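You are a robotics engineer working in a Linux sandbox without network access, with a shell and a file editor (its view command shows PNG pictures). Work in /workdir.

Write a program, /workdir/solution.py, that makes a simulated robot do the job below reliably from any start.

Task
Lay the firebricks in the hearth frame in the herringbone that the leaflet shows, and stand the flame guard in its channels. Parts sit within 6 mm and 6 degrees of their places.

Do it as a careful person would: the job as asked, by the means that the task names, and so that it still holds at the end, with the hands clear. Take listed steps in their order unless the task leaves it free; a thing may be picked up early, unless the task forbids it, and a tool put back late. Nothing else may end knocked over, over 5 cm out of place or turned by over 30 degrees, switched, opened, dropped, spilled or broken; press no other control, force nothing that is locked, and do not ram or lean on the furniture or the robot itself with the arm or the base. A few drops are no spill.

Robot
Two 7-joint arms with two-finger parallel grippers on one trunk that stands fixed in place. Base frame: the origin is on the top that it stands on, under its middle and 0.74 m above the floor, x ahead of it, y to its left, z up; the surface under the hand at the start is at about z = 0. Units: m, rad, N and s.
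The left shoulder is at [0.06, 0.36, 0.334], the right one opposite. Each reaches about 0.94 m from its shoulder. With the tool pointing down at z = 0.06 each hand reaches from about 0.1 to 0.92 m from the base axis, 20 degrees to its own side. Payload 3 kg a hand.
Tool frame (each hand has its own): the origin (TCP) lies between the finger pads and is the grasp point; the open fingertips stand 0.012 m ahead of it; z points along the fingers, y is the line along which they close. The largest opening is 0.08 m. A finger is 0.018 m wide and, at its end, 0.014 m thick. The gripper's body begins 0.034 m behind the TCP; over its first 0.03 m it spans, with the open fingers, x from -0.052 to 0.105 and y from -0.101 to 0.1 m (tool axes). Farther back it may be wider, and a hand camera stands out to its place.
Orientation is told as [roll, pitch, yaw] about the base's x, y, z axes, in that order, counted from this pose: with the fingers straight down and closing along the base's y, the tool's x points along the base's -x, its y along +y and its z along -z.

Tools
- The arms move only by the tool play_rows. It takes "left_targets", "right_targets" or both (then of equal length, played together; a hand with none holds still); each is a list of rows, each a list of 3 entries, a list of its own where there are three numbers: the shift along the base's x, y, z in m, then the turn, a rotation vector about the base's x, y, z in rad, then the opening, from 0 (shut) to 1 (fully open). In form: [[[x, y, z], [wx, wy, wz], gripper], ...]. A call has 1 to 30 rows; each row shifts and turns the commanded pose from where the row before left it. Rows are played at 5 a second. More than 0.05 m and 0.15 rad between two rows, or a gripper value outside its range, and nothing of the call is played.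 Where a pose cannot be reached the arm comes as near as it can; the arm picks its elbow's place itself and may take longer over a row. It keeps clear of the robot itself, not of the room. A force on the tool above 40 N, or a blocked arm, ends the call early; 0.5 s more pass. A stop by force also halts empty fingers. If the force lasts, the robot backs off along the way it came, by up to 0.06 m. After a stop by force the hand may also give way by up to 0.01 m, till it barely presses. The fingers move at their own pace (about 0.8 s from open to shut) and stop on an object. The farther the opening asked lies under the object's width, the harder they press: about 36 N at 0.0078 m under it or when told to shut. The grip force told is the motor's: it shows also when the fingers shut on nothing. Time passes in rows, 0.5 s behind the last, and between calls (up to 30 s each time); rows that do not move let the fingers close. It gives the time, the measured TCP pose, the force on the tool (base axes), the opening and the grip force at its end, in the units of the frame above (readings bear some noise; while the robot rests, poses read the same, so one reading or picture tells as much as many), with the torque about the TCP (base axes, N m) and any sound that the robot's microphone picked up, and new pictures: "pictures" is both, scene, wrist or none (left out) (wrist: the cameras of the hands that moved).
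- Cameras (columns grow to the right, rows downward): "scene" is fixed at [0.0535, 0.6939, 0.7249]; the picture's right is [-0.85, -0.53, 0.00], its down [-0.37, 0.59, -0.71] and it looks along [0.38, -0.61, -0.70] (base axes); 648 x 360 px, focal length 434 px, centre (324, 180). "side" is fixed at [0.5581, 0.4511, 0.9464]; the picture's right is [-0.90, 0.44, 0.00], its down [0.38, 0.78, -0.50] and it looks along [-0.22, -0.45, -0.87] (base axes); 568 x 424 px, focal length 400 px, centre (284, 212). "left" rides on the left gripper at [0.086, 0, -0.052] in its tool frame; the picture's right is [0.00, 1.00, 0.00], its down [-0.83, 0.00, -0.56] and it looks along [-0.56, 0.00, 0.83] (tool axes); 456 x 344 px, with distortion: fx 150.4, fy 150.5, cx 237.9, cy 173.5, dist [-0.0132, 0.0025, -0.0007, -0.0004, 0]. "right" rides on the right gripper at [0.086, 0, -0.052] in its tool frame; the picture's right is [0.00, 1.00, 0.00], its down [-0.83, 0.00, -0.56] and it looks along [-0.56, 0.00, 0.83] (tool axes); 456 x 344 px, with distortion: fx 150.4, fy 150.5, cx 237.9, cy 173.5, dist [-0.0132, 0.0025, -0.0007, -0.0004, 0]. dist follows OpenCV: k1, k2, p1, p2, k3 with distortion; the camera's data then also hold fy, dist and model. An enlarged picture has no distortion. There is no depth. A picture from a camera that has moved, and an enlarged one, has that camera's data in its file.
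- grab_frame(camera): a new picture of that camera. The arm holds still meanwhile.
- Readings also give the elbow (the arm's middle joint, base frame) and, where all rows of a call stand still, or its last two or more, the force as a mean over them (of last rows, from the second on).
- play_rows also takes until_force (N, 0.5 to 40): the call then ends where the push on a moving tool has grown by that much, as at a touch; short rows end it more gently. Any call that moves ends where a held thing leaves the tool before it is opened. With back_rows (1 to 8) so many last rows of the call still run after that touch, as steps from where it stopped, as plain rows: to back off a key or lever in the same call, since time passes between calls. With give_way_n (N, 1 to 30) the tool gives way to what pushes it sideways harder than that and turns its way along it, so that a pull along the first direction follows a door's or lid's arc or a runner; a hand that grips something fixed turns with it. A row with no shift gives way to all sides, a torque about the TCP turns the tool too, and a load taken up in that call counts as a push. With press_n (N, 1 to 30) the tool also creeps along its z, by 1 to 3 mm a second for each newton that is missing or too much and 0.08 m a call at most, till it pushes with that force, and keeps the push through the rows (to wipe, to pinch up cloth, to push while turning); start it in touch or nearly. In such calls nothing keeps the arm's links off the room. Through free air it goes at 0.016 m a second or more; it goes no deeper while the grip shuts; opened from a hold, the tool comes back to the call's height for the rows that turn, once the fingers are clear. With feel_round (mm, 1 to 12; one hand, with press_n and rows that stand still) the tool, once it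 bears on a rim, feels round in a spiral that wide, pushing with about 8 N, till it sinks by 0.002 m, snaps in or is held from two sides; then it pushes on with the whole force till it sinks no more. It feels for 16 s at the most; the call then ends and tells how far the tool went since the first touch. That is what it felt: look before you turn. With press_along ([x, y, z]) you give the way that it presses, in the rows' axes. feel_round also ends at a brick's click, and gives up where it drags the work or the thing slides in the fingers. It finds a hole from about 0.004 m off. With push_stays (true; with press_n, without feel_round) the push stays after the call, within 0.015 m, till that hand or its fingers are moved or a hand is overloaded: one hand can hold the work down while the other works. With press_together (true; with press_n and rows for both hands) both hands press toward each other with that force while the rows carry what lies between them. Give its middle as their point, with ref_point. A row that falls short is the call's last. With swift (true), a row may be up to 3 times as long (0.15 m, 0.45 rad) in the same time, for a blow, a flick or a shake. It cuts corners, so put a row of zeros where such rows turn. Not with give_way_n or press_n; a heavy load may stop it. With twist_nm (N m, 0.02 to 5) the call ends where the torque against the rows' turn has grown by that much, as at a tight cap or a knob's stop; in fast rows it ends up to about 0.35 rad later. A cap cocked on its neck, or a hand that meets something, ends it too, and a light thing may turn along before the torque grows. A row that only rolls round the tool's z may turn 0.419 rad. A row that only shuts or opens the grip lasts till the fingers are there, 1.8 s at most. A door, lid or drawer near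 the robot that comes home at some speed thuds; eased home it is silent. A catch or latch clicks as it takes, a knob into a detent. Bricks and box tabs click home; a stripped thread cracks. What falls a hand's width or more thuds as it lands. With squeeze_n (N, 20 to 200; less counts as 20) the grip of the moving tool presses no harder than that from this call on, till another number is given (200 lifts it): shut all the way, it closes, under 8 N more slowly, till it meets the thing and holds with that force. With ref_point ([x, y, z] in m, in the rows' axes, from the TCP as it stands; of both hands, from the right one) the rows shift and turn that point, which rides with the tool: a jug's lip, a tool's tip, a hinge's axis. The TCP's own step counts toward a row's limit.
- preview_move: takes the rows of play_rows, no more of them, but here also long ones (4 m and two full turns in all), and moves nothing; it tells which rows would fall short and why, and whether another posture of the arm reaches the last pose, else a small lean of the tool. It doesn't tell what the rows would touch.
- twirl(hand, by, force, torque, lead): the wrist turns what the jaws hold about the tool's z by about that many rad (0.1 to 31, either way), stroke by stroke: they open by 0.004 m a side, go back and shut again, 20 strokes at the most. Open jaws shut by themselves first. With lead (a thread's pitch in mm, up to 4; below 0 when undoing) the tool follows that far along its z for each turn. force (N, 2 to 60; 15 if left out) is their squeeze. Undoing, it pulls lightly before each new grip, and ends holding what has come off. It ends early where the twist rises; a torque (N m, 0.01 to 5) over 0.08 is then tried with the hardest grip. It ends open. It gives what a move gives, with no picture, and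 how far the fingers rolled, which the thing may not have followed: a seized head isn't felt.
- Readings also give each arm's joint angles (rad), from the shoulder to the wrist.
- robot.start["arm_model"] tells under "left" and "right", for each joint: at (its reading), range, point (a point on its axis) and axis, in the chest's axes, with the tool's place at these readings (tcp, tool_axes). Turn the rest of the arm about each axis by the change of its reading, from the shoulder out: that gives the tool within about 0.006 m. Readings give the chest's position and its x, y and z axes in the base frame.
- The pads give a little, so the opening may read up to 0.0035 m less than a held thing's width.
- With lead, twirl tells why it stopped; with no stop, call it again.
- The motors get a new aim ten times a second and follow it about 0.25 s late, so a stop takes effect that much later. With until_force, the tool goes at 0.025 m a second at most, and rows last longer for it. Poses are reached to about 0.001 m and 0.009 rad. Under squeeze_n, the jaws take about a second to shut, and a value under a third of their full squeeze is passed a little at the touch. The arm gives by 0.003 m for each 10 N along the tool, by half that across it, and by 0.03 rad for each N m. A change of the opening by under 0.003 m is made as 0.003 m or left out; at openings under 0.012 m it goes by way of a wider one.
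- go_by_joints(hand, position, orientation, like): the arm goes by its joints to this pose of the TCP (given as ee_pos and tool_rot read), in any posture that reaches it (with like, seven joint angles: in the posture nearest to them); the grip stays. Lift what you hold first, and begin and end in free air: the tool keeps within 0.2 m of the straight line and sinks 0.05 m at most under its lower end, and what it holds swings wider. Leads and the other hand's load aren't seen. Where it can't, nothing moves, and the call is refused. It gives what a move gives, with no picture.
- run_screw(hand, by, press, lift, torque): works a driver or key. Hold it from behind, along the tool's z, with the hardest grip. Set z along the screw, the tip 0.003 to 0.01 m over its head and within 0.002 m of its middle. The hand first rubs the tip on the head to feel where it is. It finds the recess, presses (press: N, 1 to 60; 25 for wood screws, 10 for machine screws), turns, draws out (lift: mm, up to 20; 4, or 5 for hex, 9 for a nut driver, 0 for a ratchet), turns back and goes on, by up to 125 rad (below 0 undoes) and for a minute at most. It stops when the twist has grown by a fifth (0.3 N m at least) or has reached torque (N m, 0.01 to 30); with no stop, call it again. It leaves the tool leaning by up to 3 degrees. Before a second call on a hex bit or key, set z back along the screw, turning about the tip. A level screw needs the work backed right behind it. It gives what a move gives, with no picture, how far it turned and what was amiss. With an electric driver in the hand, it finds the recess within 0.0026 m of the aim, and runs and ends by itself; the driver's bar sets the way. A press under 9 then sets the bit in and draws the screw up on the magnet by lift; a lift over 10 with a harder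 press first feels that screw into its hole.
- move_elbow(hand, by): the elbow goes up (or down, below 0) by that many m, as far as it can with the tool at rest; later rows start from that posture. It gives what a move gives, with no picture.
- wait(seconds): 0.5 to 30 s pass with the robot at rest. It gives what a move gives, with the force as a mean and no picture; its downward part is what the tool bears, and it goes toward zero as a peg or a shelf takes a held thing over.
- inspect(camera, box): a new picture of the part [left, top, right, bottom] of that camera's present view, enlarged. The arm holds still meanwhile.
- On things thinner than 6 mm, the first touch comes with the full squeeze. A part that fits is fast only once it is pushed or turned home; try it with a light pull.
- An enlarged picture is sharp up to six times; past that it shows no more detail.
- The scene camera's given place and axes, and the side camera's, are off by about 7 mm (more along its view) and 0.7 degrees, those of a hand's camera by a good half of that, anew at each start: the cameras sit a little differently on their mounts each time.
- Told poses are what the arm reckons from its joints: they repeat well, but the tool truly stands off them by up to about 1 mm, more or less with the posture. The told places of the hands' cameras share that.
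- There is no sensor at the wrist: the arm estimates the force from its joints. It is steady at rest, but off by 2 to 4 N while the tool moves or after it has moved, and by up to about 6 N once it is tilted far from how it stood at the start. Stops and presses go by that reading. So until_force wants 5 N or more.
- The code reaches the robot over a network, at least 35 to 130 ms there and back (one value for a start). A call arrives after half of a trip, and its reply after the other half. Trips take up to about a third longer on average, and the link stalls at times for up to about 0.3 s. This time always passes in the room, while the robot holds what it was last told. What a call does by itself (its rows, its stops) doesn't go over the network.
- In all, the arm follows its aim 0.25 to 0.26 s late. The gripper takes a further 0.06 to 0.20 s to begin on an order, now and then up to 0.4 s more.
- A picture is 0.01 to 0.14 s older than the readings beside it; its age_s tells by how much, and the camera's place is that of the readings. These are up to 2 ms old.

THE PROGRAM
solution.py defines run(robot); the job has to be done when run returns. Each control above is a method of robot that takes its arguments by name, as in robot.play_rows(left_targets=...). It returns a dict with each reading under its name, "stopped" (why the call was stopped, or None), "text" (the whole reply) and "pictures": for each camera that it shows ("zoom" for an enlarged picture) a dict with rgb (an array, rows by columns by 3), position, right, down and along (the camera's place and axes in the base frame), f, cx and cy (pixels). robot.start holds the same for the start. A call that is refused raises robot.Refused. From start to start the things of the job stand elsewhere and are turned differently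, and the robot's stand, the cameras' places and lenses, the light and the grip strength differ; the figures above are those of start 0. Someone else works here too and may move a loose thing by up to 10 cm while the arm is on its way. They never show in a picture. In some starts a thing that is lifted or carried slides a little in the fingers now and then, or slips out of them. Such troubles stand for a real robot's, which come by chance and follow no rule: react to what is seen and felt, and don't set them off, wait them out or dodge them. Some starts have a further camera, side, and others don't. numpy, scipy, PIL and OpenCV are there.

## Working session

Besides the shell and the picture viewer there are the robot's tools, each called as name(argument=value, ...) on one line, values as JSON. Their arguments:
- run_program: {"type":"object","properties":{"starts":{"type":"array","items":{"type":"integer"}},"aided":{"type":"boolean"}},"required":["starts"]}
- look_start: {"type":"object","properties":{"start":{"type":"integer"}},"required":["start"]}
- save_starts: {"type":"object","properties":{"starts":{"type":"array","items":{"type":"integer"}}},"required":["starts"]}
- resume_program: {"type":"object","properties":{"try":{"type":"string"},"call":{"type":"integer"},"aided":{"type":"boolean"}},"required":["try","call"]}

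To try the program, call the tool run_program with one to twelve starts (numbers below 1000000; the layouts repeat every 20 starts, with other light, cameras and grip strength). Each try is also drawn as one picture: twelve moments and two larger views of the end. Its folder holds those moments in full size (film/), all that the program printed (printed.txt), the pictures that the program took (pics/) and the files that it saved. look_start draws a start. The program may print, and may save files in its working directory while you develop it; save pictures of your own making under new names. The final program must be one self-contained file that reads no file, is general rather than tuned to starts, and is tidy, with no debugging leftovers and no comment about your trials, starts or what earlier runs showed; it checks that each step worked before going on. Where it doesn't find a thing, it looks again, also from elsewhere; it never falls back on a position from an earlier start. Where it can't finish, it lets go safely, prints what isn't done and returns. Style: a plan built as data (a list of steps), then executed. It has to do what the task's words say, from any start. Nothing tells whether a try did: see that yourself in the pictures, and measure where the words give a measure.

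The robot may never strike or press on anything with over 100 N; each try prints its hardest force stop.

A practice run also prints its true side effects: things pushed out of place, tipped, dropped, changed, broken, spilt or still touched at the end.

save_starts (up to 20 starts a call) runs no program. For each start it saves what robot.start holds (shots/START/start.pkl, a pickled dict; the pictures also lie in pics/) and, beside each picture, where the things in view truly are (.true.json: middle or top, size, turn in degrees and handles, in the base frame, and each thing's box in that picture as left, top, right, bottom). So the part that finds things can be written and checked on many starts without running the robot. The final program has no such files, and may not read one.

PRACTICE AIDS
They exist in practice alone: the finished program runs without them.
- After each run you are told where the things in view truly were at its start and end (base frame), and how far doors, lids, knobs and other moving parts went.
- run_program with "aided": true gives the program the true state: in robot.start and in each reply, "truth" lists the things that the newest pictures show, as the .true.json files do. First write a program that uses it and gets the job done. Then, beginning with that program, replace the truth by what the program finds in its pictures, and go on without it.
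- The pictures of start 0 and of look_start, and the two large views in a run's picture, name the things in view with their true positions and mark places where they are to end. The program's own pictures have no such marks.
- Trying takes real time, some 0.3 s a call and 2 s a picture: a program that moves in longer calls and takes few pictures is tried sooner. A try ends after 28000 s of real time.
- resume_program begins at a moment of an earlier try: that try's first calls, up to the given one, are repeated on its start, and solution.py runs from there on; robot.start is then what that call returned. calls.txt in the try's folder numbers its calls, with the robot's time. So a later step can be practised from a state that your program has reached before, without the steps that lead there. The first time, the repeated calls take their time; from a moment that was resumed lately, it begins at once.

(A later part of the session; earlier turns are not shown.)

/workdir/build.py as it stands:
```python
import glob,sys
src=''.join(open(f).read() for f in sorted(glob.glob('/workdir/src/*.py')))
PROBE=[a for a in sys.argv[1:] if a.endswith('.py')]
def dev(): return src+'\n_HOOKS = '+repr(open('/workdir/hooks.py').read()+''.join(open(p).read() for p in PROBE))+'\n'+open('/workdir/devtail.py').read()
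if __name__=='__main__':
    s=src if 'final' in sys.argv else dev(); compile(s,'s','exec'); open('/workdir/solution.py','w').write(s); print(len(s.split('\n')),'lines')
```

View /workdir/runs/028_start46/film.png

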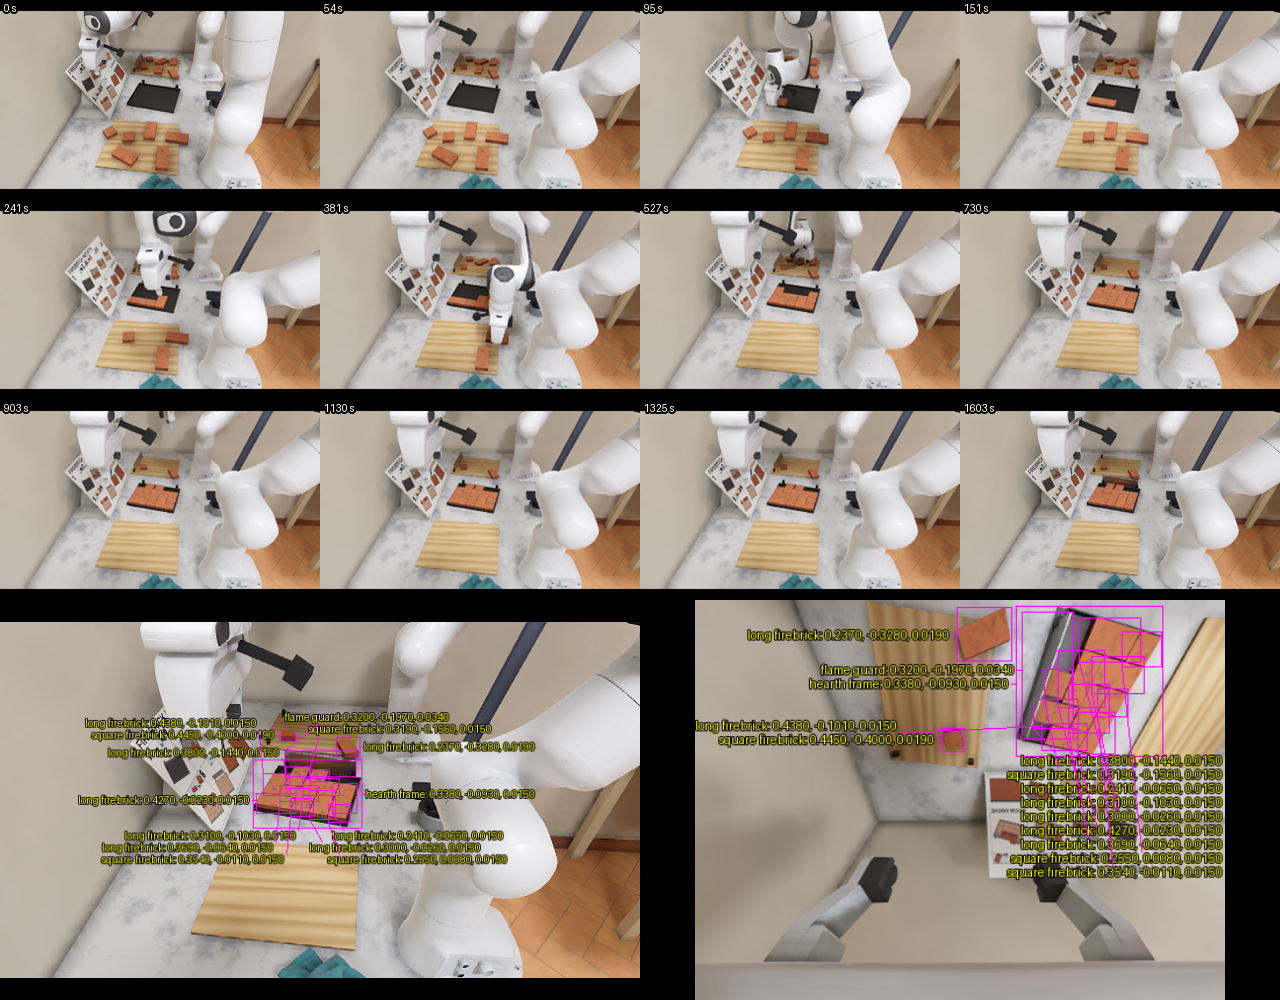

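```bash
cd /workdir && cat src/d_things.py src/g_hand.py
```

```text
# ---------------------------------------------------------------------------------- the things

CELL, COLUMNS, ROWS = 0.050, 5, 4
BRICKS = {2: 8, 1: 4}                       # how many there are of each length in cells
HALF_HEIGHT = 0.011
BOARD_TOP = 0.008
INSIDE = np.array([0.126, 0.101])           # half the room within the frame's rim
FLOOR = 0.004                               # top of the frame's plate
SEAT = FLOOR + HALF_HEIGHT
POST_HEIGHT = 0.026
CHANNEL_Y = 0.115
POSTS = Boxes.spanning((-0.114, -0.098, -0.0053, 0.0053, 0, POST_HEIGHT), (0.098, 0.114, -0.0053, 0.0053, 0, POST_HEIGHT))
RIM = Boxes.spanning(*[span for s in (-1, 1) for x, y, more, z in ((0.126, 0.101, 0.003, (FLOOR, 0.013)), (0.128, 0.103, 0.002, (0.013, 0.016)))
                       for span in ((s * x, s * (x + more), -y - more, y + more, *z), (-x - more, x + more, s * y, s * (y + more), *z))])
FRAME = Boxes.spanning((-0.1295, 0.1295, -0.1045, 0.1225, 0, FLOOR)) + RIM + POSTS.at(pose((0, CHANNEL_Y, FLOOR)))
OVER_HEARTH = Boxes.spanning((-0.13, 0.13, -0.105, 0.122, FLOOR, 0.1))
GUARD = Boxes.spanning((-0.110, 0.110, -0.0015, 0.0015, -0.030, 0.030))
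GUARD_IN_POSTS = pose((0, 0, 0.030))
GUARD_IN_FRAME = pose((0, CHANNEL_Y, FLOOR)) @ GUARD_IN_POSTS
LEAFLET_LEAN = pose((0, 0, 0.003), (0, 0.53, 0))
SHEET = Boxes.spanning((0, 0.002, -0.210, 0.210, 0, 0.300)).at(LEAFLET_LEAN)
LEAFLET = Boxes.spanning((-0.003, 0.05, -0.215, 0.215, 0, 0.305)).at(LEAFLET_LEAN)              # with its prop, and room to spare
PANEL = apply(LEAFLET_LEAN, [(0, y, z) for z in (0.025, 0.095) for y in (-0.1072, -0.195)])     # the plan of the hearth
TABLE = Boxes.spanning((-0.1, 1, -1, 1, -0.1, BOARD_TOP))
SIDE_WALL, BACK_WALL = Boxes.spanning((-0.5, 1, -0.3, 0, 0, 1.5)), Boxes.spanning((0.18, 0.5, -1, 1, 0, 1.5))    # the latter from the leaflet
NEAREST_WALL = -0.53                        # until it has looked round, the right arm keeps inside this y
TRUNK = Boxes.spanning((-0.12, 0.085, -0.05, 0.05, 0, 0.2), (-0.04, 0.04, -0.04, 0.04, 0.2, 0.6))


@dataclass(eq=False)
class Body:
    """A rigid thing made of boxes. `finish` is "clay", "iron" or "mirror"; `match` and `seen` come from its last fit."""
    shape: Boxes
    pose: np.ndarray
    finish: str
    match: float = 0.0
    seen: int = 0

    @property
    def boxes(self):
        return self.shape.at(self.pose)

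    @property
    def half(self):
        return self.shape.halves[0]

    @property
    def cells(self):
        return int(round(2 * self.half[0] / CELL))

    @property
    def position(self):
        return self.pose[:3, 3]


def new_brick(cells, at):
    return Body(Boxes([np.eye(4)], [(cells * CELL / 2 - 0.0005, CELL / 2 - 0.0005, HALF_HEIGHT)]), at, "clay")


def half_turns(body):
    """The turns about its upright that leave a brick or the guard looking the same."""
    count = 4 if body.cells == 1 else 2
    return [flat_pose(0, 0, 0, 2 * np.pi * k / count) for k in range(count)]


def right_way_up(guard):
    """The guard's pose, taken so that its z and its y do not point down."""
    return max((guard.pose @ pose(turn=np.pi * axis) for axis in np.eye(4, 3)), key=lambda a: a[2, 1] + a[2, 2])


def boxes_of(bodies):
    return sum((body.boxes for body in bodies), Boxes())


@dataclass(frozen=True)
class Place:
    """The cells of one brick. Seen with the channels at the back, columns count from the left and rows from the front."""
    column: int
    row: int
    columns: int
    rows: int

    @property
    def cells(self):
        return self.columns * self.rows

    @property
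    def half(self):
        return np.array([self.columns, self.rows]) * CELL / 2

    @property
    def centre(self):
        return np.array([self.column - COLUMNS / 2, self.row - ROWS / 2]) * CELL + self.half

    @property
    def pose(self):
        return flat_pose(*self.centre, SEAT, np.pi / 2 * (self.rows > 1))

    def borders(self, other, axis, sign):
        """Whether the other place adjoins this one on that side."""
        apart, reach = other.centre - self.centre, self.half + other.half
        return abs(sign * apart[axis] - reach[axis]) < 0.001 and abs(apart[1 - axis]) < reach[1 - axis] - 0.001

    def __str__(self):
        return f"the {'long' if self.cells == 2 else 'square'} brick at column {self.column + 1}, row {self.row + 1}"


def laying_order(places):
    """Row by row from the front, as in the leaflet; within a row away from the bricks that are already there."""
    order, rest = [], list(places)
    while rest:
        order.append(min(rest, key=lambda place: (
            place.row, *(not any(place.borders(other, 0, sign) for other in order) for sign in (-1, 1)), place.column)))
        rest.remove(order[-1])
    return order


# ---------------------------------------------------------------------------------- moving the hands

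@dataclass
class Scene:
    """What is known of the room and of the things in it. `wall` is the side wall's y; `laid` gives the brick at each filled place."""
    wall: float
    leaflet: Body = None
    frame: Body = None
    holders: Body = None
    guard: Body = None
    guard_waits: bool = False               # in its holders
    guard_stands: bool = False              # in the frame's channels
    loose: list = field(default_factory=list)
    laid: dict = field(default_factory=dict)

    @property
    def room(self):
        room = TABLE + TRUNK + SIDE_WALL.at(pose((0, self.wall, 0)))
        return room + (LEAFLET + BACK_WALL).at(self.leaflet.pose) if self.leaflet else room

    def things(self, *without):
        things = [self.frame, self.holders, self.guard, *self.loose, *self.laid.values()]
        return boxes_of(thing for thing in things if thing and thing not in without)

    def obstacles(self, *without):
        return self.room + self.things(*without)

    def hiders(self, *without):
        """What may stand in a camera's way."""
        return self.leaflet.boxes + self.things(*without)


def glide(a, b, step=0.04, long_way=False):
    """The poses of the rows that lead from a to b."""
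    swing = wrap(yaw_of(b) - yaw_of(a))
    swing -= long_way * np.copysign(2 * np.pi, swing)
    lean = turn_between(a, flat_pose(0, 0, 0, -swing) @ b)
    count = int(max(distance(a, b) / step, (abs(swing) + np.linalg.norm(lean)) / 0.13)) + 1
    return [flat_pose(*(a[:3, 3] + t * (b[:3, 3] - a[:3, 3])), t * swing) @ pose(turn=t * lean) @ shifted(a, -a[:3, 3])
            for t in np.arange(1, count + 1) / count]


def hand_boxes(opening):
    return HAND_BODY + finger_boxes(opening)


class Hand:
    """One arm with its gripper and camera. `load` is the body that it holds, `held` that body's pose in the tool frame."""

    def __init__(self, robot, side, readings, scene):
        self.robot, self.side, self.readings, self.scene = robot, side, readings, scene
        chest = pose(readings["chest position"])
        chest[:3, :3] = np.array(readings["chest axes"]).T
        self.arm = Arm(readings["arm_model"][side], chest)
        self.lens = readings["pictures"][side]
        self.cast = float(np.median(redness_of(self.lens["rgb"])))
        self.mount, self.stance = Correction(), Correction()
        self.rest = tool_pose(0.40, self.arm.shoulder[1], 0.45)
        self.resting = min(self.arm.postures(self.rest), key=self.strain)
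        self.calibrated = False
        self.other = self.load = self.held = None
        self.gap = MAX_OPENING

    @property
    def pose(self):
        result = pose(self.readings[f"{self.side}_ee_pos"])
        result[:3, :3] = Rotation.from_euler("xyz", self.readings[f"{self.side}_tool_rot"]).as_matrix()
        return result @ FINGERS_DOWN

    @property
    def joints(self):
        return np.array(self.readings[f"{self.side}_joint angles"])

    @property
    def opening(self):
        return self.readings[f"{self.side}_opening"]

    @property
    def shell(self):
        """The hand and its load, in the tool frame."""
        return hand_boxes(max(self.gap, self.opening)) + (self.load.shape.at(self.held) if self.load else Boxes())

    # ---- looking

    def look(self, points=None, margin=6):
        """A picture of all that the camera sees, or one enlarged to these points."""
        size = np.array(self.lens["rgb"].shape[1::-1])
        box = [0, 0, *size]
        if points is not None:
            local = apply(inverse(self.pose @ CAMERA @ self.mount.pose), points)
            pixels = self.lens["f"] * local[:, :2] / np.maximum(local[:, 2:], 0.01) + (self.lens["cx"], self.lens["cy"])
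            low, high = (pixels.min(0) - margin).clip(0, size), (pixels.max(0) + margin).clip(0, size)
            half = size / 2 * np.clip(((high - low) / size).max(), 1 / 6, 1)
            middle = ((low + high) / 2).clip(half, size - half)
            box = [*(middle - half), *(middle + half)]
        picture = self.robot.inspect(camera=self.side, box=[int(round(v)) for v in box])["pictures"]["zoom"]
        return View(picture, self.cast, self.mount, self.stance, (finger_boxes(self.opening).grown(0.0015) + PALM).at(self.pose))

    def views(self, points):
        return [self.look(), self.look(points)]

    # ---- single moves

    def command(self, control, **arguments):
        reply = control(**arguments)
        self.readings.update(reply)
        self.stance = Correction()
        if self.load:
            self.load.pose = self.pose @ self.held
        stopped = reply["stopped"] or ""
        if self.load and ("left the tool" in stopped or self.opening < 0.001):
            self.load = None
            raise Trouble(f"the {self.side} hand has lost what it held")
        if stopped:
            raise (Touch if "force" in stopped else Trouble)(f"the {self.side} hand was {stopped}")

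    def rows(self, path):
        return {f"{self.side}_targets": [[(b[:3, 3] - a[:3, 3]).tolist(), turn_between(a, b).tolist(), self.gap / MAX_OPENING]
                                         for a, b in zip([self.pose] + path, path)]}

    def follow(self, path, **options):
        for first in range(0, len(path), 30):
            part = path[first:first + 30]
            self.command(self.robot.play_rows, **self.rows(part), **options)
            if distance(self.pose, part[-1]) > 0.006 or angle(self.pose, part[-1]) > 0.05:
                raise Trouble(f"the {self.side} arm fell short")

    def move(self, goal, step=0.02, **options):
        self.follow(glide(self.pose, goal, step) + [goal], **options)

    def settle(self, goal):
        """Takes out what is left of a move's error."""
        for _ in range(3):
            if distance(self.pose, goal) > 0.0003 or angle(self.pose, goal) > 0.003:
                self.move(goal, 0.005)

    def feel_to(self, goal, force=12):
        """Moves slowly, so that a touch stops the hand gently."""
        self.move(goal, 0.003, until_force=force)

    def touch(self, farthest, force=7, step=0.002):
        """Moves until the hand, or what it holds, bears on something. Tells whether it did."""
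        try:
            self.move(farthest, step, until_force=force)
        except Touch:
            return True
        return False

    def open(self, gap):
        self.gap, self.load = gap, None
        self.follow([self.pose] * 2)

    def shut(self):
        self.gap = 0.0
        self.follow([self.pose] * 2)

    def set_down(self):
        """Lowers the load until it bears on something, lets it go and rises."""
        self.touch(raised(self.pose, -self.load.boxes.corners()[:, 2].min() - 0.004))
        self.open(min(self.opening + 0.016, MAX_OPENING))
        self.move(raised(self.pose, 0.04), 0.01)

    def hold(self, body):
        self.load, self.held = body, inverse(self.pose) @ body.pose

    # ---- postures and routes

    def slack(self, joints, others=None):
        """The room that postures have to spare toward the arm itself, the other arm and the room."""
        arm, balls = self.arm, self.arm.balls(joints)
        other = self.other.arm.balls(self.other.joints if others is None else others)
        outer = (arm.links >= 2) & (arm.links <= 7)
        return np.min([arm.own_gap(joints, balls) - 0.029, arm.gap_to_balls(joints, balls, other, self.other.arm.radii) - 0.03,
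                       (self.scene.room.distance_to(balls[..., outer, :]) - arm.radii[outer]).min(-1) - 0.025], 0)

    def strain(self, joints):
        """How awkward postures are: about 0.5 with the elbow up, 2 with the wrist turned over."""
        ends = np.minimum(joints - self.arm.low, self.arm.high - joints)
        return 0.3 * np.abs(joints[..., 2]) + 0.6 * np.abs(joints[..., 4]) + 2 * np.maximum(0.25 - ends, 0).sum(-1)

    def track(self, joints, path, others=None):
        """The postures along a path from these joints; None where the arm cannot follow it freely."""
        postures = self.arm.track(joints, path) if path else joints[None]
        if postures is None:
            return None
        slack = self.slack(np.vstack([joints, postures]), others)
        return postures if slack.min() > min(0.0, slack[0] - 0.002) else None

    def postures(self, goal, then=(), others=None):
        """Pairs (effort, posture) at the goal from which the arm can go on along `then`, the easiest first."""
        joints = self.arm.postures(goal)
        slack = self.slack(joints, others) if len(joints) else np.zeros(0)
        efforts, last = self.strain(joints) + 20 * np.maximum(0.015 - slack, 0), np.inf
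        for k in sorted(np.flatnonzero(slack > 0), key=lambda k: efforts[k])[:40]:
            if np.abs(joints[k] - last).max() > 0.15:
                last = joints[k]
                if self.track(last, list(then), others) is not None:
                    yield efforts[k], last

    def effort(self, goal, then=()):
        """How awkward it is to be at the goal and go on along `then` while the other arm rests; infinite if it cannot be done."""
        return next(self.postures(goal, then, self.other.resting), [np.inf])[0]

    def allowed(self, path):
        """Asks the robot whether it can follow the path."""
        thinned = path[::-1 - len(path) // 30][::-1]
        return not path or "fall short" not in self.robot.preview_move(**self.rows(thinned))["text"]

    def routes(self, goal):
        """Paths to the goal, up, across and down, on which the hand and its load touch nothing; the lowest first."""
        start, shell, things = self.pose, self.shell, self.scene.obstacles(self.load)
        step = 0.025 if self.load else 0.04
        for height, detour, long_way in itertools.product((0.0, 0.075, 0.095, 0.125, 0.18, 0.32), (False, True), (False, True)):
            a, b = (raised(end, max(0.0, height - end[2, 3])) for end in (start, goal))
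            across = glide(a, b, step, long_way)
            if detour:
                middle = across[len(across) // 2]
                middle = shifted(middle, (0.37 - middle[0, 3], 0, 0))
                across = glide(a, middle, step) + glide(middle, b, step)
            if all(shell.at(tool).gap_to(things) > 0.009 for tool in across[::-1] + [a]):
                yield glide(start, a, 0.02) + [a] + across + [b] + glide(b, goal, 0.025)

    def sweep(self, start, goal):
        """Postures by way of which the arm gets from one posture to another untouched; None if the search finds none."""
        shell, things = self.shell, self.scene.obstacles(self.load)
        least_slack = min(0.0, self.slack(np.array([start, goal])).min()) - 0.004
        least_gap = min(0.015, *(shell.at(self.arm.forward(end)).gap_to(things) - 0.002 for end in (start, goal)))

        def free(a, b):
            between = np.linspace(a, b, int(np.abs(b - a).max() / 0.05) + 2)
            return self.slack(between).min() > least_slack and all(shell.at(tool).gap_to(things) > least_gap for tool in self.arm.forward(between))

        if least_gap < 0.005:
            return None
        dice, trees, found = np.random.default_rng(0), ([[start]], [[goal]]), [start, goal] if free(start, goal) else None
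        for n in range(0 if found else 400):
            branch = trees[n % 2][dice.integers(len(trees[n % 2]))]
            step = dice.normal((0, -0.15, 0, -0.15, 0, 0, 0), 0.25) + dice.uniform(0, 0.4) * ((goal, start)[n % 2] - branch[-1])
            branch = branch + [np.clip(branch[-1] + step, self.arm.low + 0.08, self.arm.high - 0.08)]
            if free(*branch[-2:]):
                trees[n % 2].append(branch)
                nearest = min(trees[1 - n % 2], key=lambda other: np.linalg.norm(other[-1] - branch[-1]))
                if free(branch[-1], nearest[-1]):
                    found = (branch + nearest[::-1])[::(1, -1)[n % 2]]
                    break
        stops = []
        while found and len(found) > 1:
            skip = next(k for k in range(len(found) - 1, 0, -1) if k == 1 or free(found[0], found[k]))
            stops += list(np.linspace(found[0], found[skip], int(np.abs(found[skip] - found[0]).max() / 0.9) + 2)[1:])
            found = found[skip:]
        return stops or None

    def swing(self, posture):
        """Rises clear of the things and goes by the joints into the posture. Tells whether there was a way."""
        climbs = [glide(self.pose, shifted(self.pose, (outward, 0, 0.03)), 0.01) for outward in (0.0, 0.03)]
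        for climb in [[]] + climbs if self.pose[2, 3] > 0.12 else climbs + [[]]:
            start = self.track(self.joints, climb)
            stops = start is not None and self.sweep(start[-1], posture)
            if stops and self.allowed(climb):
                self.follow(climb)
                break
        else:
            return False
        for stop in stops:
            tool = self.arm.forward(stop)
            orientation = Rotation.from_matrix((tool @ FINGERS_DOWN)[:3, :3]).as_euler("xyz")
            try:
                self.command(self.robot.go_by_joints, hand=self.side, position=tool[:3, 3].tolist(),
                             orientation=orientation.tolist(), like=stop.tolist())
            except self.robot.Refused:
                return False
        return True

    def travel(self, choices):
        """Goes to one of the choices (goal, then), so that the arm can go on along `then`. Gives that choice's index."""
        best = {k: found for k, choice in enumerate(choices) for found in itertools.islice(self.postures(*choice), 1)}
        order = sorted(best, key=lambda k: 2 * best[k][0] + 0.3 * abs(best[k][1][6] - self.joints[6]))
        for k in order:
            goal, then = choices[k]
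            for path in itertools.islice(self.routes(goal), 8):
                postures = self.track(self.joints, path + list(then))
                if postures is not None and self.strain(postures[len(path) - 1]) < best[k][0] + 0.6 and self.allowed(path + list(then)):
                    self.follow(path)
                    return k
        for k, above in itertools.product(order, (0.03, 0.0, 0.08)):
            goal, then = choices[k]
            descent = glide(raised(goal, above), goal, 0.015)
            for _, posture in itertools.islice(self.postures(raised(goal, above), descent + list(then)), 3):
                if self.swing(posture) and self.allowed(descent + list(then)):
                    self.follow(descent)
                    return k
        raise Trouble(f"the {self.side} arm finds no way")

    def go(self, goal):
        self.travel([(goal, ())])

    @property
    def parked(self):
        return np.abs(self.joints - self.resting).max() < 0.1

    def park(self):
        """Takes the arm out of the other's way, always in the same posture."""
        if not self.parked and not self.swing(self.resting):
            self.go(self.rest)
```

```bash
cd /workdir && cat mkres.py rp.py tmp/stress.py; cat src/f_find.py | sed -n '95,227p'
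```

```text
"""python mkres.py RUN CALL [probe.py ...] : dev build that takes up the state the run had at that log index."""
import sys,os,pickle,base64,numpy as np
sys.path.insert(0,'/workdir')
import build
def state(run,call):
    f=f'tmp/state_{run}_{call}.pkl'
    if not os.path.exists(f):
        import rp,contextlib,io
        with contextlib.redirect_stdout(io.StringIO()): m,J=rp.replay('runs/'+run,call)
        sc=J.scene; s0=pickle.load(open(f'runs/{run}/log.pkl','rb'))[0]; L=lambda b:b and b.pose.tolist()
        S=dict(wall=float(sc.wall),bodies={n:L(getattr(sc,n)) for n in('leaflet','frame','holders','guard')},loose=[(b.cells,L(b)) for b in sc.loose],
          laid=[((p.column,p.row,p.columns,p.rows),L(b)) for p,b in sc.laid.items()],places=[(p.column,p.row,p.columns,p.rows) for p in J.survey.places],
          mounts=[h.mount.pose.tolist() for h in J.hands],casts=[h.cast for h in J.hands],
          start={k:s0[k] for k in('arm_model','chest position','chest axes')},lens={h.side:({k:float(h.lens[k]) for k in('f','cx','cy')},h.lens['rgb'].shape) for h in J.hands})
        pickle.dump(S,open(f,'wb'))
    return pickle.load(open(f,'rb'))
RESTORE='''
def _restore(S):
    init=Job.__init__
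    def new(s,robot):
        class R:
            def __getattr__(_,n): return getattr(robot,n)
        r=R(); r.start=dict(robot.wait(seconds=0.5)); r.start.update(S['start']); r.start['pictures']={k:dict(l,rgb=np.zeros(shape,np.uint8)) for k,(l,shape) in S['lens'].items()}
        init(s,r); sc=s.scene; sc.wall=S['wall']; A=np.array
        for n,shape,fin in(('leaflet',SHEET,'mirror'),('frame',FRAME,'iron'),('holders',POSTS,'iron'),('guard',GUARD,'mirror')):
            if S['bodies'][n]: setattr(sc,n,Body(shape,A(S['bodies'][n]),fin))
        sc.loose=[new_brick(c,A(p)) for c,p in S['loose']]; sc.laid={Place(*q):new_brick(Place(*q).cells,A(p)) for q,p in S['laid']}
        v=s.survey; v.places=[Place(*q) for q in S['places']]; v.wall_known=v.frame_known=v.parts_known=True; v.rounds=1; sc.guard_waits=True
        for h,mo,c in zip(s.hands,S['mounts'],S['casts']): h.mount.pose=A(mo); h.cast=c; h.calibrated=True; h.gap=h.opening
        _D['job']=s
    Job.__init__=new
'''
if __name__=='__main__':
    S=state(sys.argv[1],int(sys.argv[2]))
    code=build.dev().replace('\n_run = run\n','\n'+RESTORE+f'from numpy import array\n_restore({S!r})\n_run = run\n')
    compile(code,'s','exec'); open('solution.py','w').write(code); print('ok')
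"""Offline replay: replay(run, upto, cap) runs the dev build on the logged replies."""
import pickle,glob,cv2,numpy as np,sys,os,io,types
sys.path.insert(0,'/workdir')
import build,dv
from dv import mont,draw
class Stop(BaseException): pass
class Replay:
    replay=True
    class Refused(Exception): pass
    def __init__(s,run,upto=10**9):
        s.start,s.log=pickle.load(open(f'{run}/log.pkl','rb')); s.k=0; s.upto=upto; s.first=s.start if 'arm_model' in s.start and 'left' in s.start['pictures'] else pickle.load(open(sorted(glob.glob('runs/*_start'+run.split('start')[1]+'/log.pkl'))[0],'rb'))[0]
        z=sorted(glob.glob(f'{run}/pics/*_zoom.png'),key=lambda f:int(os.path.basename(f).split('_')[0]))
        ks=[k for k,c in enumerate(s.log) if c[0]=='inspect']; s.png=dict(zip(ks,z[len(z)-len(ks):]))
    def reply(s,k):
        r=dict(s.log[k][2])
        if k in s.png: r['pictures']={'zoom':dict(r['pictures']['zoom'],rgb=cv2.imread(s.png[k])[...,::-1].copy())}
        return r
    def __getattr__(s,name):
        def call(**kw):
            if s.k>=min(s.upto,len(s.log)): raise Stop()
            n,a,r=s.log[s.k]
            if n!=name: print('DIVERGED at',s.k,n,name); raise Stop()
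            s.k+=1
            if isinstance(r,str): raise s.Refused(r)
            return s.reply(s.k-1)
        return call
def module(out=None,code=None):
    m=types.ModuleType('sol'); sys.modules['sol']=m; exec(compile(open(code).read() if code else build.dev(),'solution.py','exec'),m.__dict__); m._D['out']=out or io.StringIO(); m._D['replay']=True; dv.G=m.__dict__; return m
def replay(run,upto=10**9,out=None,setup=None,own=True):
    m=module(out,own and f'{run}/solution.py'); J=m.Job; box={}
    class Job(J):
        def __init__(s,r): J.__init__(s,r); box['job']=s
    m.Job=Job
    if setup: setup(m)
    try: m.run(Replay(run,upto))
    except Stop: pass
    return m,box['job']
def view_at(m,R,k,mount,cast=None):
    """The view of log entry k (an inspect call)."""
    r=R.reply(k); side=R.log[k][1]['camera']; p=r['pictures']['zoom']
    if cast is None: cast=float(np.median(m.redness_of(R.first['pictures'][side]['rgb'])))
    v=m.View(p,cast,mount,m.Correction(),m.Boxes())
    v.hand=(m.finger_boxes(next(c[2][side+'_opening'] for c in R.log[k::-1] if side+'_opening' in c[2] and not isinstance(c[2],str))).grown(0.0015)+m.PALM).at(v.told@m.inverse(m.CAMERA)); v.reply=r; v.side=side; return v
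_S=dict(rng=None,load=None,left=None,guard=0,bricks=0)
_follow=Hand.follow
def _f(s,path,**o):
    if _S['rng'] is None: _S['rng']=np.random.default_rng(int(abs(s.lens['f'])*1e4))
    rng=_S['rng']
    if not s.load:
        if not s.other.load: _S['load']=None
        return _follow(s,path,**o)
    if s.load is not _S['load']:
        _S['load']=s.load; g=s.load is s.scene.guard
        _S['left']=rng.uniform(0.03,0.45 if g else 0.55) if (_S['guard']<1 if g else _S['bricks']<5 and rng.random()<0.4) else 9
    for k,(a,b) in enumerate(zip([s.pose]+path,path)):
        _S['left']-=distance(a,b)
        if _S['left']<0:
            first=max(0,k-26); _follow(s,path[:first],**o); rows=s.rows(path[first:k+3]); gap=min(1,(s.opening+0.014)/MAX_OPENING)
            for r in rows[s.side+'_targets'][k-first:]: r[2]=gap
            body=s.load; _S['guard' if body is s.scene.guard else 'bricks']+=1; _S['load']=None
            with suppress(Trouble): s.command(s.robot.play_rows,**rows,**o)
            s.open(gap*MAX_OPENING); s.shut(); P('DROP at',_fmt(body.pose),body.finish); raise Trouble('dropped')
    _follow(s,path,**o)
Hand.follow=_f
def standing_guesses(views, hiders, area, ground=BOARD_TOP):
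    """Where the guard may stand: a bright line, best with a dark post under each end."""
    low, high = (PlanView(views, ground + z, hiders, area) for z in (POST_HEIGHT / 2, 2 * GUARD.halves[0, 2]))
    dark = cv2.morphologyEx(-low.mean(low.layers(lambda view: np.log(view.rgb[..., 0] + 15))), cv2.MORPH_TOPHAT, np.ones((15, 15)))
    dark = np.minimum(dark / 0.8, 1) * low.mean(1 - low.layers(clay))
    bright = high.mean([cv2.morphologyEx(layer, cv2.MORPH_TOPHAT, np.ones((5, 5)))
                        for layer in high.layers(lambda view: np.log(view.rgb[..., 2] + 15))])
    bright = np.minimum(bright / 0.2, 1)
    ends = [(-0.114, -0.098, -0.005, 0.005), (0.098, 0.114, -0.005, 0.005)]
    terms = [(dark, 1.0, ends, []), (dark, -1.0, oblong(0.08, 0.01), []), (high.agreed(high.layers(clay), high.shown), -1.0, oblong(0.11, 0.003), []),
             (bright, 1.0, oblong(0.11, 0.0015), []), (bright, -1.0, oblong(0.11, 0.01), oblong(0.11, 0.005))]
    return [raised(top, -GUARD.halves[0, 2]) for _, top in high.peaks(terms, np.arange(0, np.pi, 0.015), 5)]


def lying_guesses(views, hiders, area, ground):
    """Where the guard may lie: a smooth oblong that is neither clay nor iron."""
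    plan = PlanView(views, ground + 2 * GUARD.halves[0, 1], hiders, area)
    face = GUARD.halves[0, ::2]
    edges = plan.mean([cv2.dilate(layer, np.ones((3, 3))) for layer in plan.layers(creases)])
    other = plan.mean(np.maximum(plan.layers(clay), plan.layers(darkness)))
    terms = [(edges, 1.0, oblong(*face, 0.002), oblong(*face, -0.002)), (edges + other, -1.0, oblong(*face, -0.008), [])]
    return [at @ pose(turn=(np.pi / 2, 0, 0)) for _, at in plan.peaks(terms, np.arange(0, np.pi, 0.025), 5)]


def fit_in_holders(views, guess, hiders):
    """The guard and its holders, fitted from a guess of the guard's pose."""
    guard, holders = Body(GUARD, guess, "mirror"), Body(POSTS, guess @ inverse(GUARD_IN_POSTS), "iron")
    for search in (0.008, 0.003):
        fit_edges(views, {holders: ON_TABLE, guard: IN_POSTS}, hiders, search, holders)
    return guard, holders


def find_fallen_guard(views, hiders, area):
    """The likeliest guard that stands, leans or lies anywhere in the area."""
    guesses = [guess for ground in (0.004, 0.016, FLOOR + 2 * HALF_HEIGHT) for guesser in (standing_guesses, lying_guesses)
               for guess in guesser(views, hiders, area, ground)]
    guards = [Body(GUARD, guess, "mirror") for guess in guesses]
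    for guard in guards:
        refit(views, guard, [], FALLEN, hiders, 0.008)
    guards = sorted(guards, key=lambda guard: -agreement([guard], 60))[:4]
    for guard in guards:
        leaning = [guard.pose @ pose((0, 0, side * 0.03)) @ pose(turn=(roll, 0, 0)) @ pose((0, 0, -side * 0.03))
                   for side in (-1, 1) for roll in (-0.8, -0.4, 0.4, 0.8)]
        refit(views, guard, leaning, FALLEN, hiders, 0.008)
    return max(guards, key=lambda guard: agreement([guard], 60))


def find_side_wall(view):
    """The y at which the top meets the wall on the right, which shows as a dark line along its whole length; None if there is none."""
    plan = PlanView([view], 0.0, Boxes(), (0.14, 0.48, -0.80, -0.48))
    shade = cv2.blur(plan.layers(lambda view: np.log(view.grey + 15))[0], (1, 9))
    line = np.percentile(plan.shown[0] * cv2.morphologyEx(shade, cv2.MORPH_BLACKHAT, np.ones((1, 11))), 25, axis=0)
    return plan.points[0, line.argmax(), 1] if line.max() > 0.08 else None


def find_bricks(views, wanted, known, hiders, tops, area=WORKTOP):
    """Bricks other than the known ones whose top faces lie near these heights; `wanted` says how many of each length."""
    guesses, found, behind = [], [], boxes_of(known)
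    for top in tops:
        plan = PlanView(views, top, hiders + behind, area)
        telling = plan.shown.copy()
        for view, layer in zip(views, telling):
            layer[layer] = ~behind.hide(view.at_height(view.project(plan.points[layer])[0], 0.0), view.eye)
        red = plan.layers(clay)
        red = np.where(telling.any(0), plan.agreed(red, telling), 0.6 * plan.agreed(red, plan.shown))
        edges = plan.mean([cv2.dilate(layer, np.ones((2, 2))) for layer in plan.layers(creases)])
        for cells in (c for c in wanted if wanted[c] > 0):
            face = new_brick(cells, np.eye(4)).half[:2]
            terms = [(red, 1.0, oblong(*face, -0.001), []), (red, -0.45, oblong(*face, 0.006), oblong(*face, 0.001)),
                     (edges, 0.4, oblong(*face, 0.0015), oblong(*face, -0.0015)), (edges, -0.4, oblong(*face, -0.005), [])]
            guesses += [(score + 0.1 * cells, new_brick(cells, shifted(at, (0, 0, -HALF_HEIGHT))))
                        for score, at in plan.peaks(terms, np.arange(0, cells * np.pi / 2, np.pi / 40), 8 + 3 * wanted[cells]) if score > 0.4]
    for _, brick in sorted(guesses, key=lambda guess: -guess[0]):
        if sum(b.cells == brick.cells for b in found) >= wanted[brick.cells] or brick.boxes.gap_to(boxes_of(found)) < -0.008:
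            continue
        others = boxes_of(found) + behind
        fit_edges(views, {brick: LOOSE}, hiders + others, 0.007)
        if is_brick(views, brick, hiders + others) and brick.boxes.gap_to(others) > -0.005:
            found.append(brick)
    return found


def is_brick(views, brick, hiders):
    """Whether the views bear out a fitted brick: its edges are there, and its top is red all over."""
    top = apply(brick.pose, FILLING[FILLING[:, 2] > 0] * (brick.half - (0.005, 0.005, -0.0003)))
    shown = np.array([view.shows(top, hiders) for view in views])
    red = shown & (np.array([read(view.redness, view.project(top)[0]) for view in views]) > 0.7 * RED_LEVEL)
    return brick.match > 0.6 and brick.seen > 20 and shown.sum() > 30 and red.any(0).sum() > 0.93 * shown.any(0).sum()


def red_patches(view):
    """The corners of the red patches that might be the leaflet's plan of the hearth, the squarest first."""
    mask = cv2.morphologyEx((view.redness > RED_LEVEL).astype(np.uint8), cv2.MORPH_CLOSE, np.ones((int(view.focal / 100) + 2,) * 2))
    patches = []
    for contour in cv2.findContours(mask, cv2.RETR_EXTERNAL, cv2.CHAIN_APPROX_NONE)[0]:
        pixels = contour[:, 0].astype(float)
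        rays = view.rays(pixels)
        right, up = -rays[:, 1] / rays[:, 0], rays[:, 2] / rays[:, 0]
        corners = pixels[[(s * right + t * up).argmax() for t in (-1, 1) for s in (-1, 1)]]
        corners += 0.5 * np.sign(corners - corners.mean(0))
        points = view.at_height(corners, PANEL[:, 2])
        misfit = np.abs((points - points.mean(0)) - (PANEL - PANEL.mean(0))).max()
        if misfit < 0.02:
            patches.append((misfit, corners))
    return [corners for _, corners in sorted(patches, key=lambda patch: patch[0])]


def leaflet_pose(view, corners):
    points = view.at_height(corners, PANEL[:, 2])
    x, y, _ = points[0] + points[2] - points[1] - points[3]
    turn = flat_pose(0, 0, 0, np.arctan2(-x, y))
    return shifted(turn, points.mean(0) - apply(turn, PANEL.mean(0)))


def read_pattern(view, corners):
    """The places of the bricks, from the light joints in the leaflet's plan; None where they cannot be made out."""
    size = 40
    to_plan = cv2.getPerspectiveTransform(corners.astype(np.float32), np.float32([(0, 0), (COLUMNS, 0), (0, ROWS), (COLUMNS, ROWS)]) * size)
    plan = cv2.warpPerspective(view.rgb[..., 1], to_plan, (COLUMNS * size, ROWS * size))
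    borders = []
    for row, column, (columns, rows) in itertools.product(range(ROWS), range(COLUMNS), ((2, 1), (1, 2))):
        if column + columns <= COLUMNS and row + rows <= ROWS:
            pair = plan[row * size:(row + rows) * size, column * size:(column + columns) * size]
            profile = (pair if columns == 2 else pair.T)[8:-8, size - 12:size + 12].mean(0)
            borders.append((profile[6:-6].max() - np.median(profile), Place(column, row, columns, rows)))
    borders.sort(key=lambda border: border[0])
    places = [place for _, place in borders[:BRICKS[2]]]
    covered = {(p.column + i, p.row + j) for p in places for i in range(p.columns) for j in range(p.rows)}
    if len(covered) < 2 * BRICKS[2] or borders[BRICKS[2]][0] < 1.5 * borders[BRICKS[2] - 1][0]:
        return None
    return places + [Place(i, j, 1, 1) for i in range(COLUMNS) for j in range(ROWS) if (i, j) not in covered]
```

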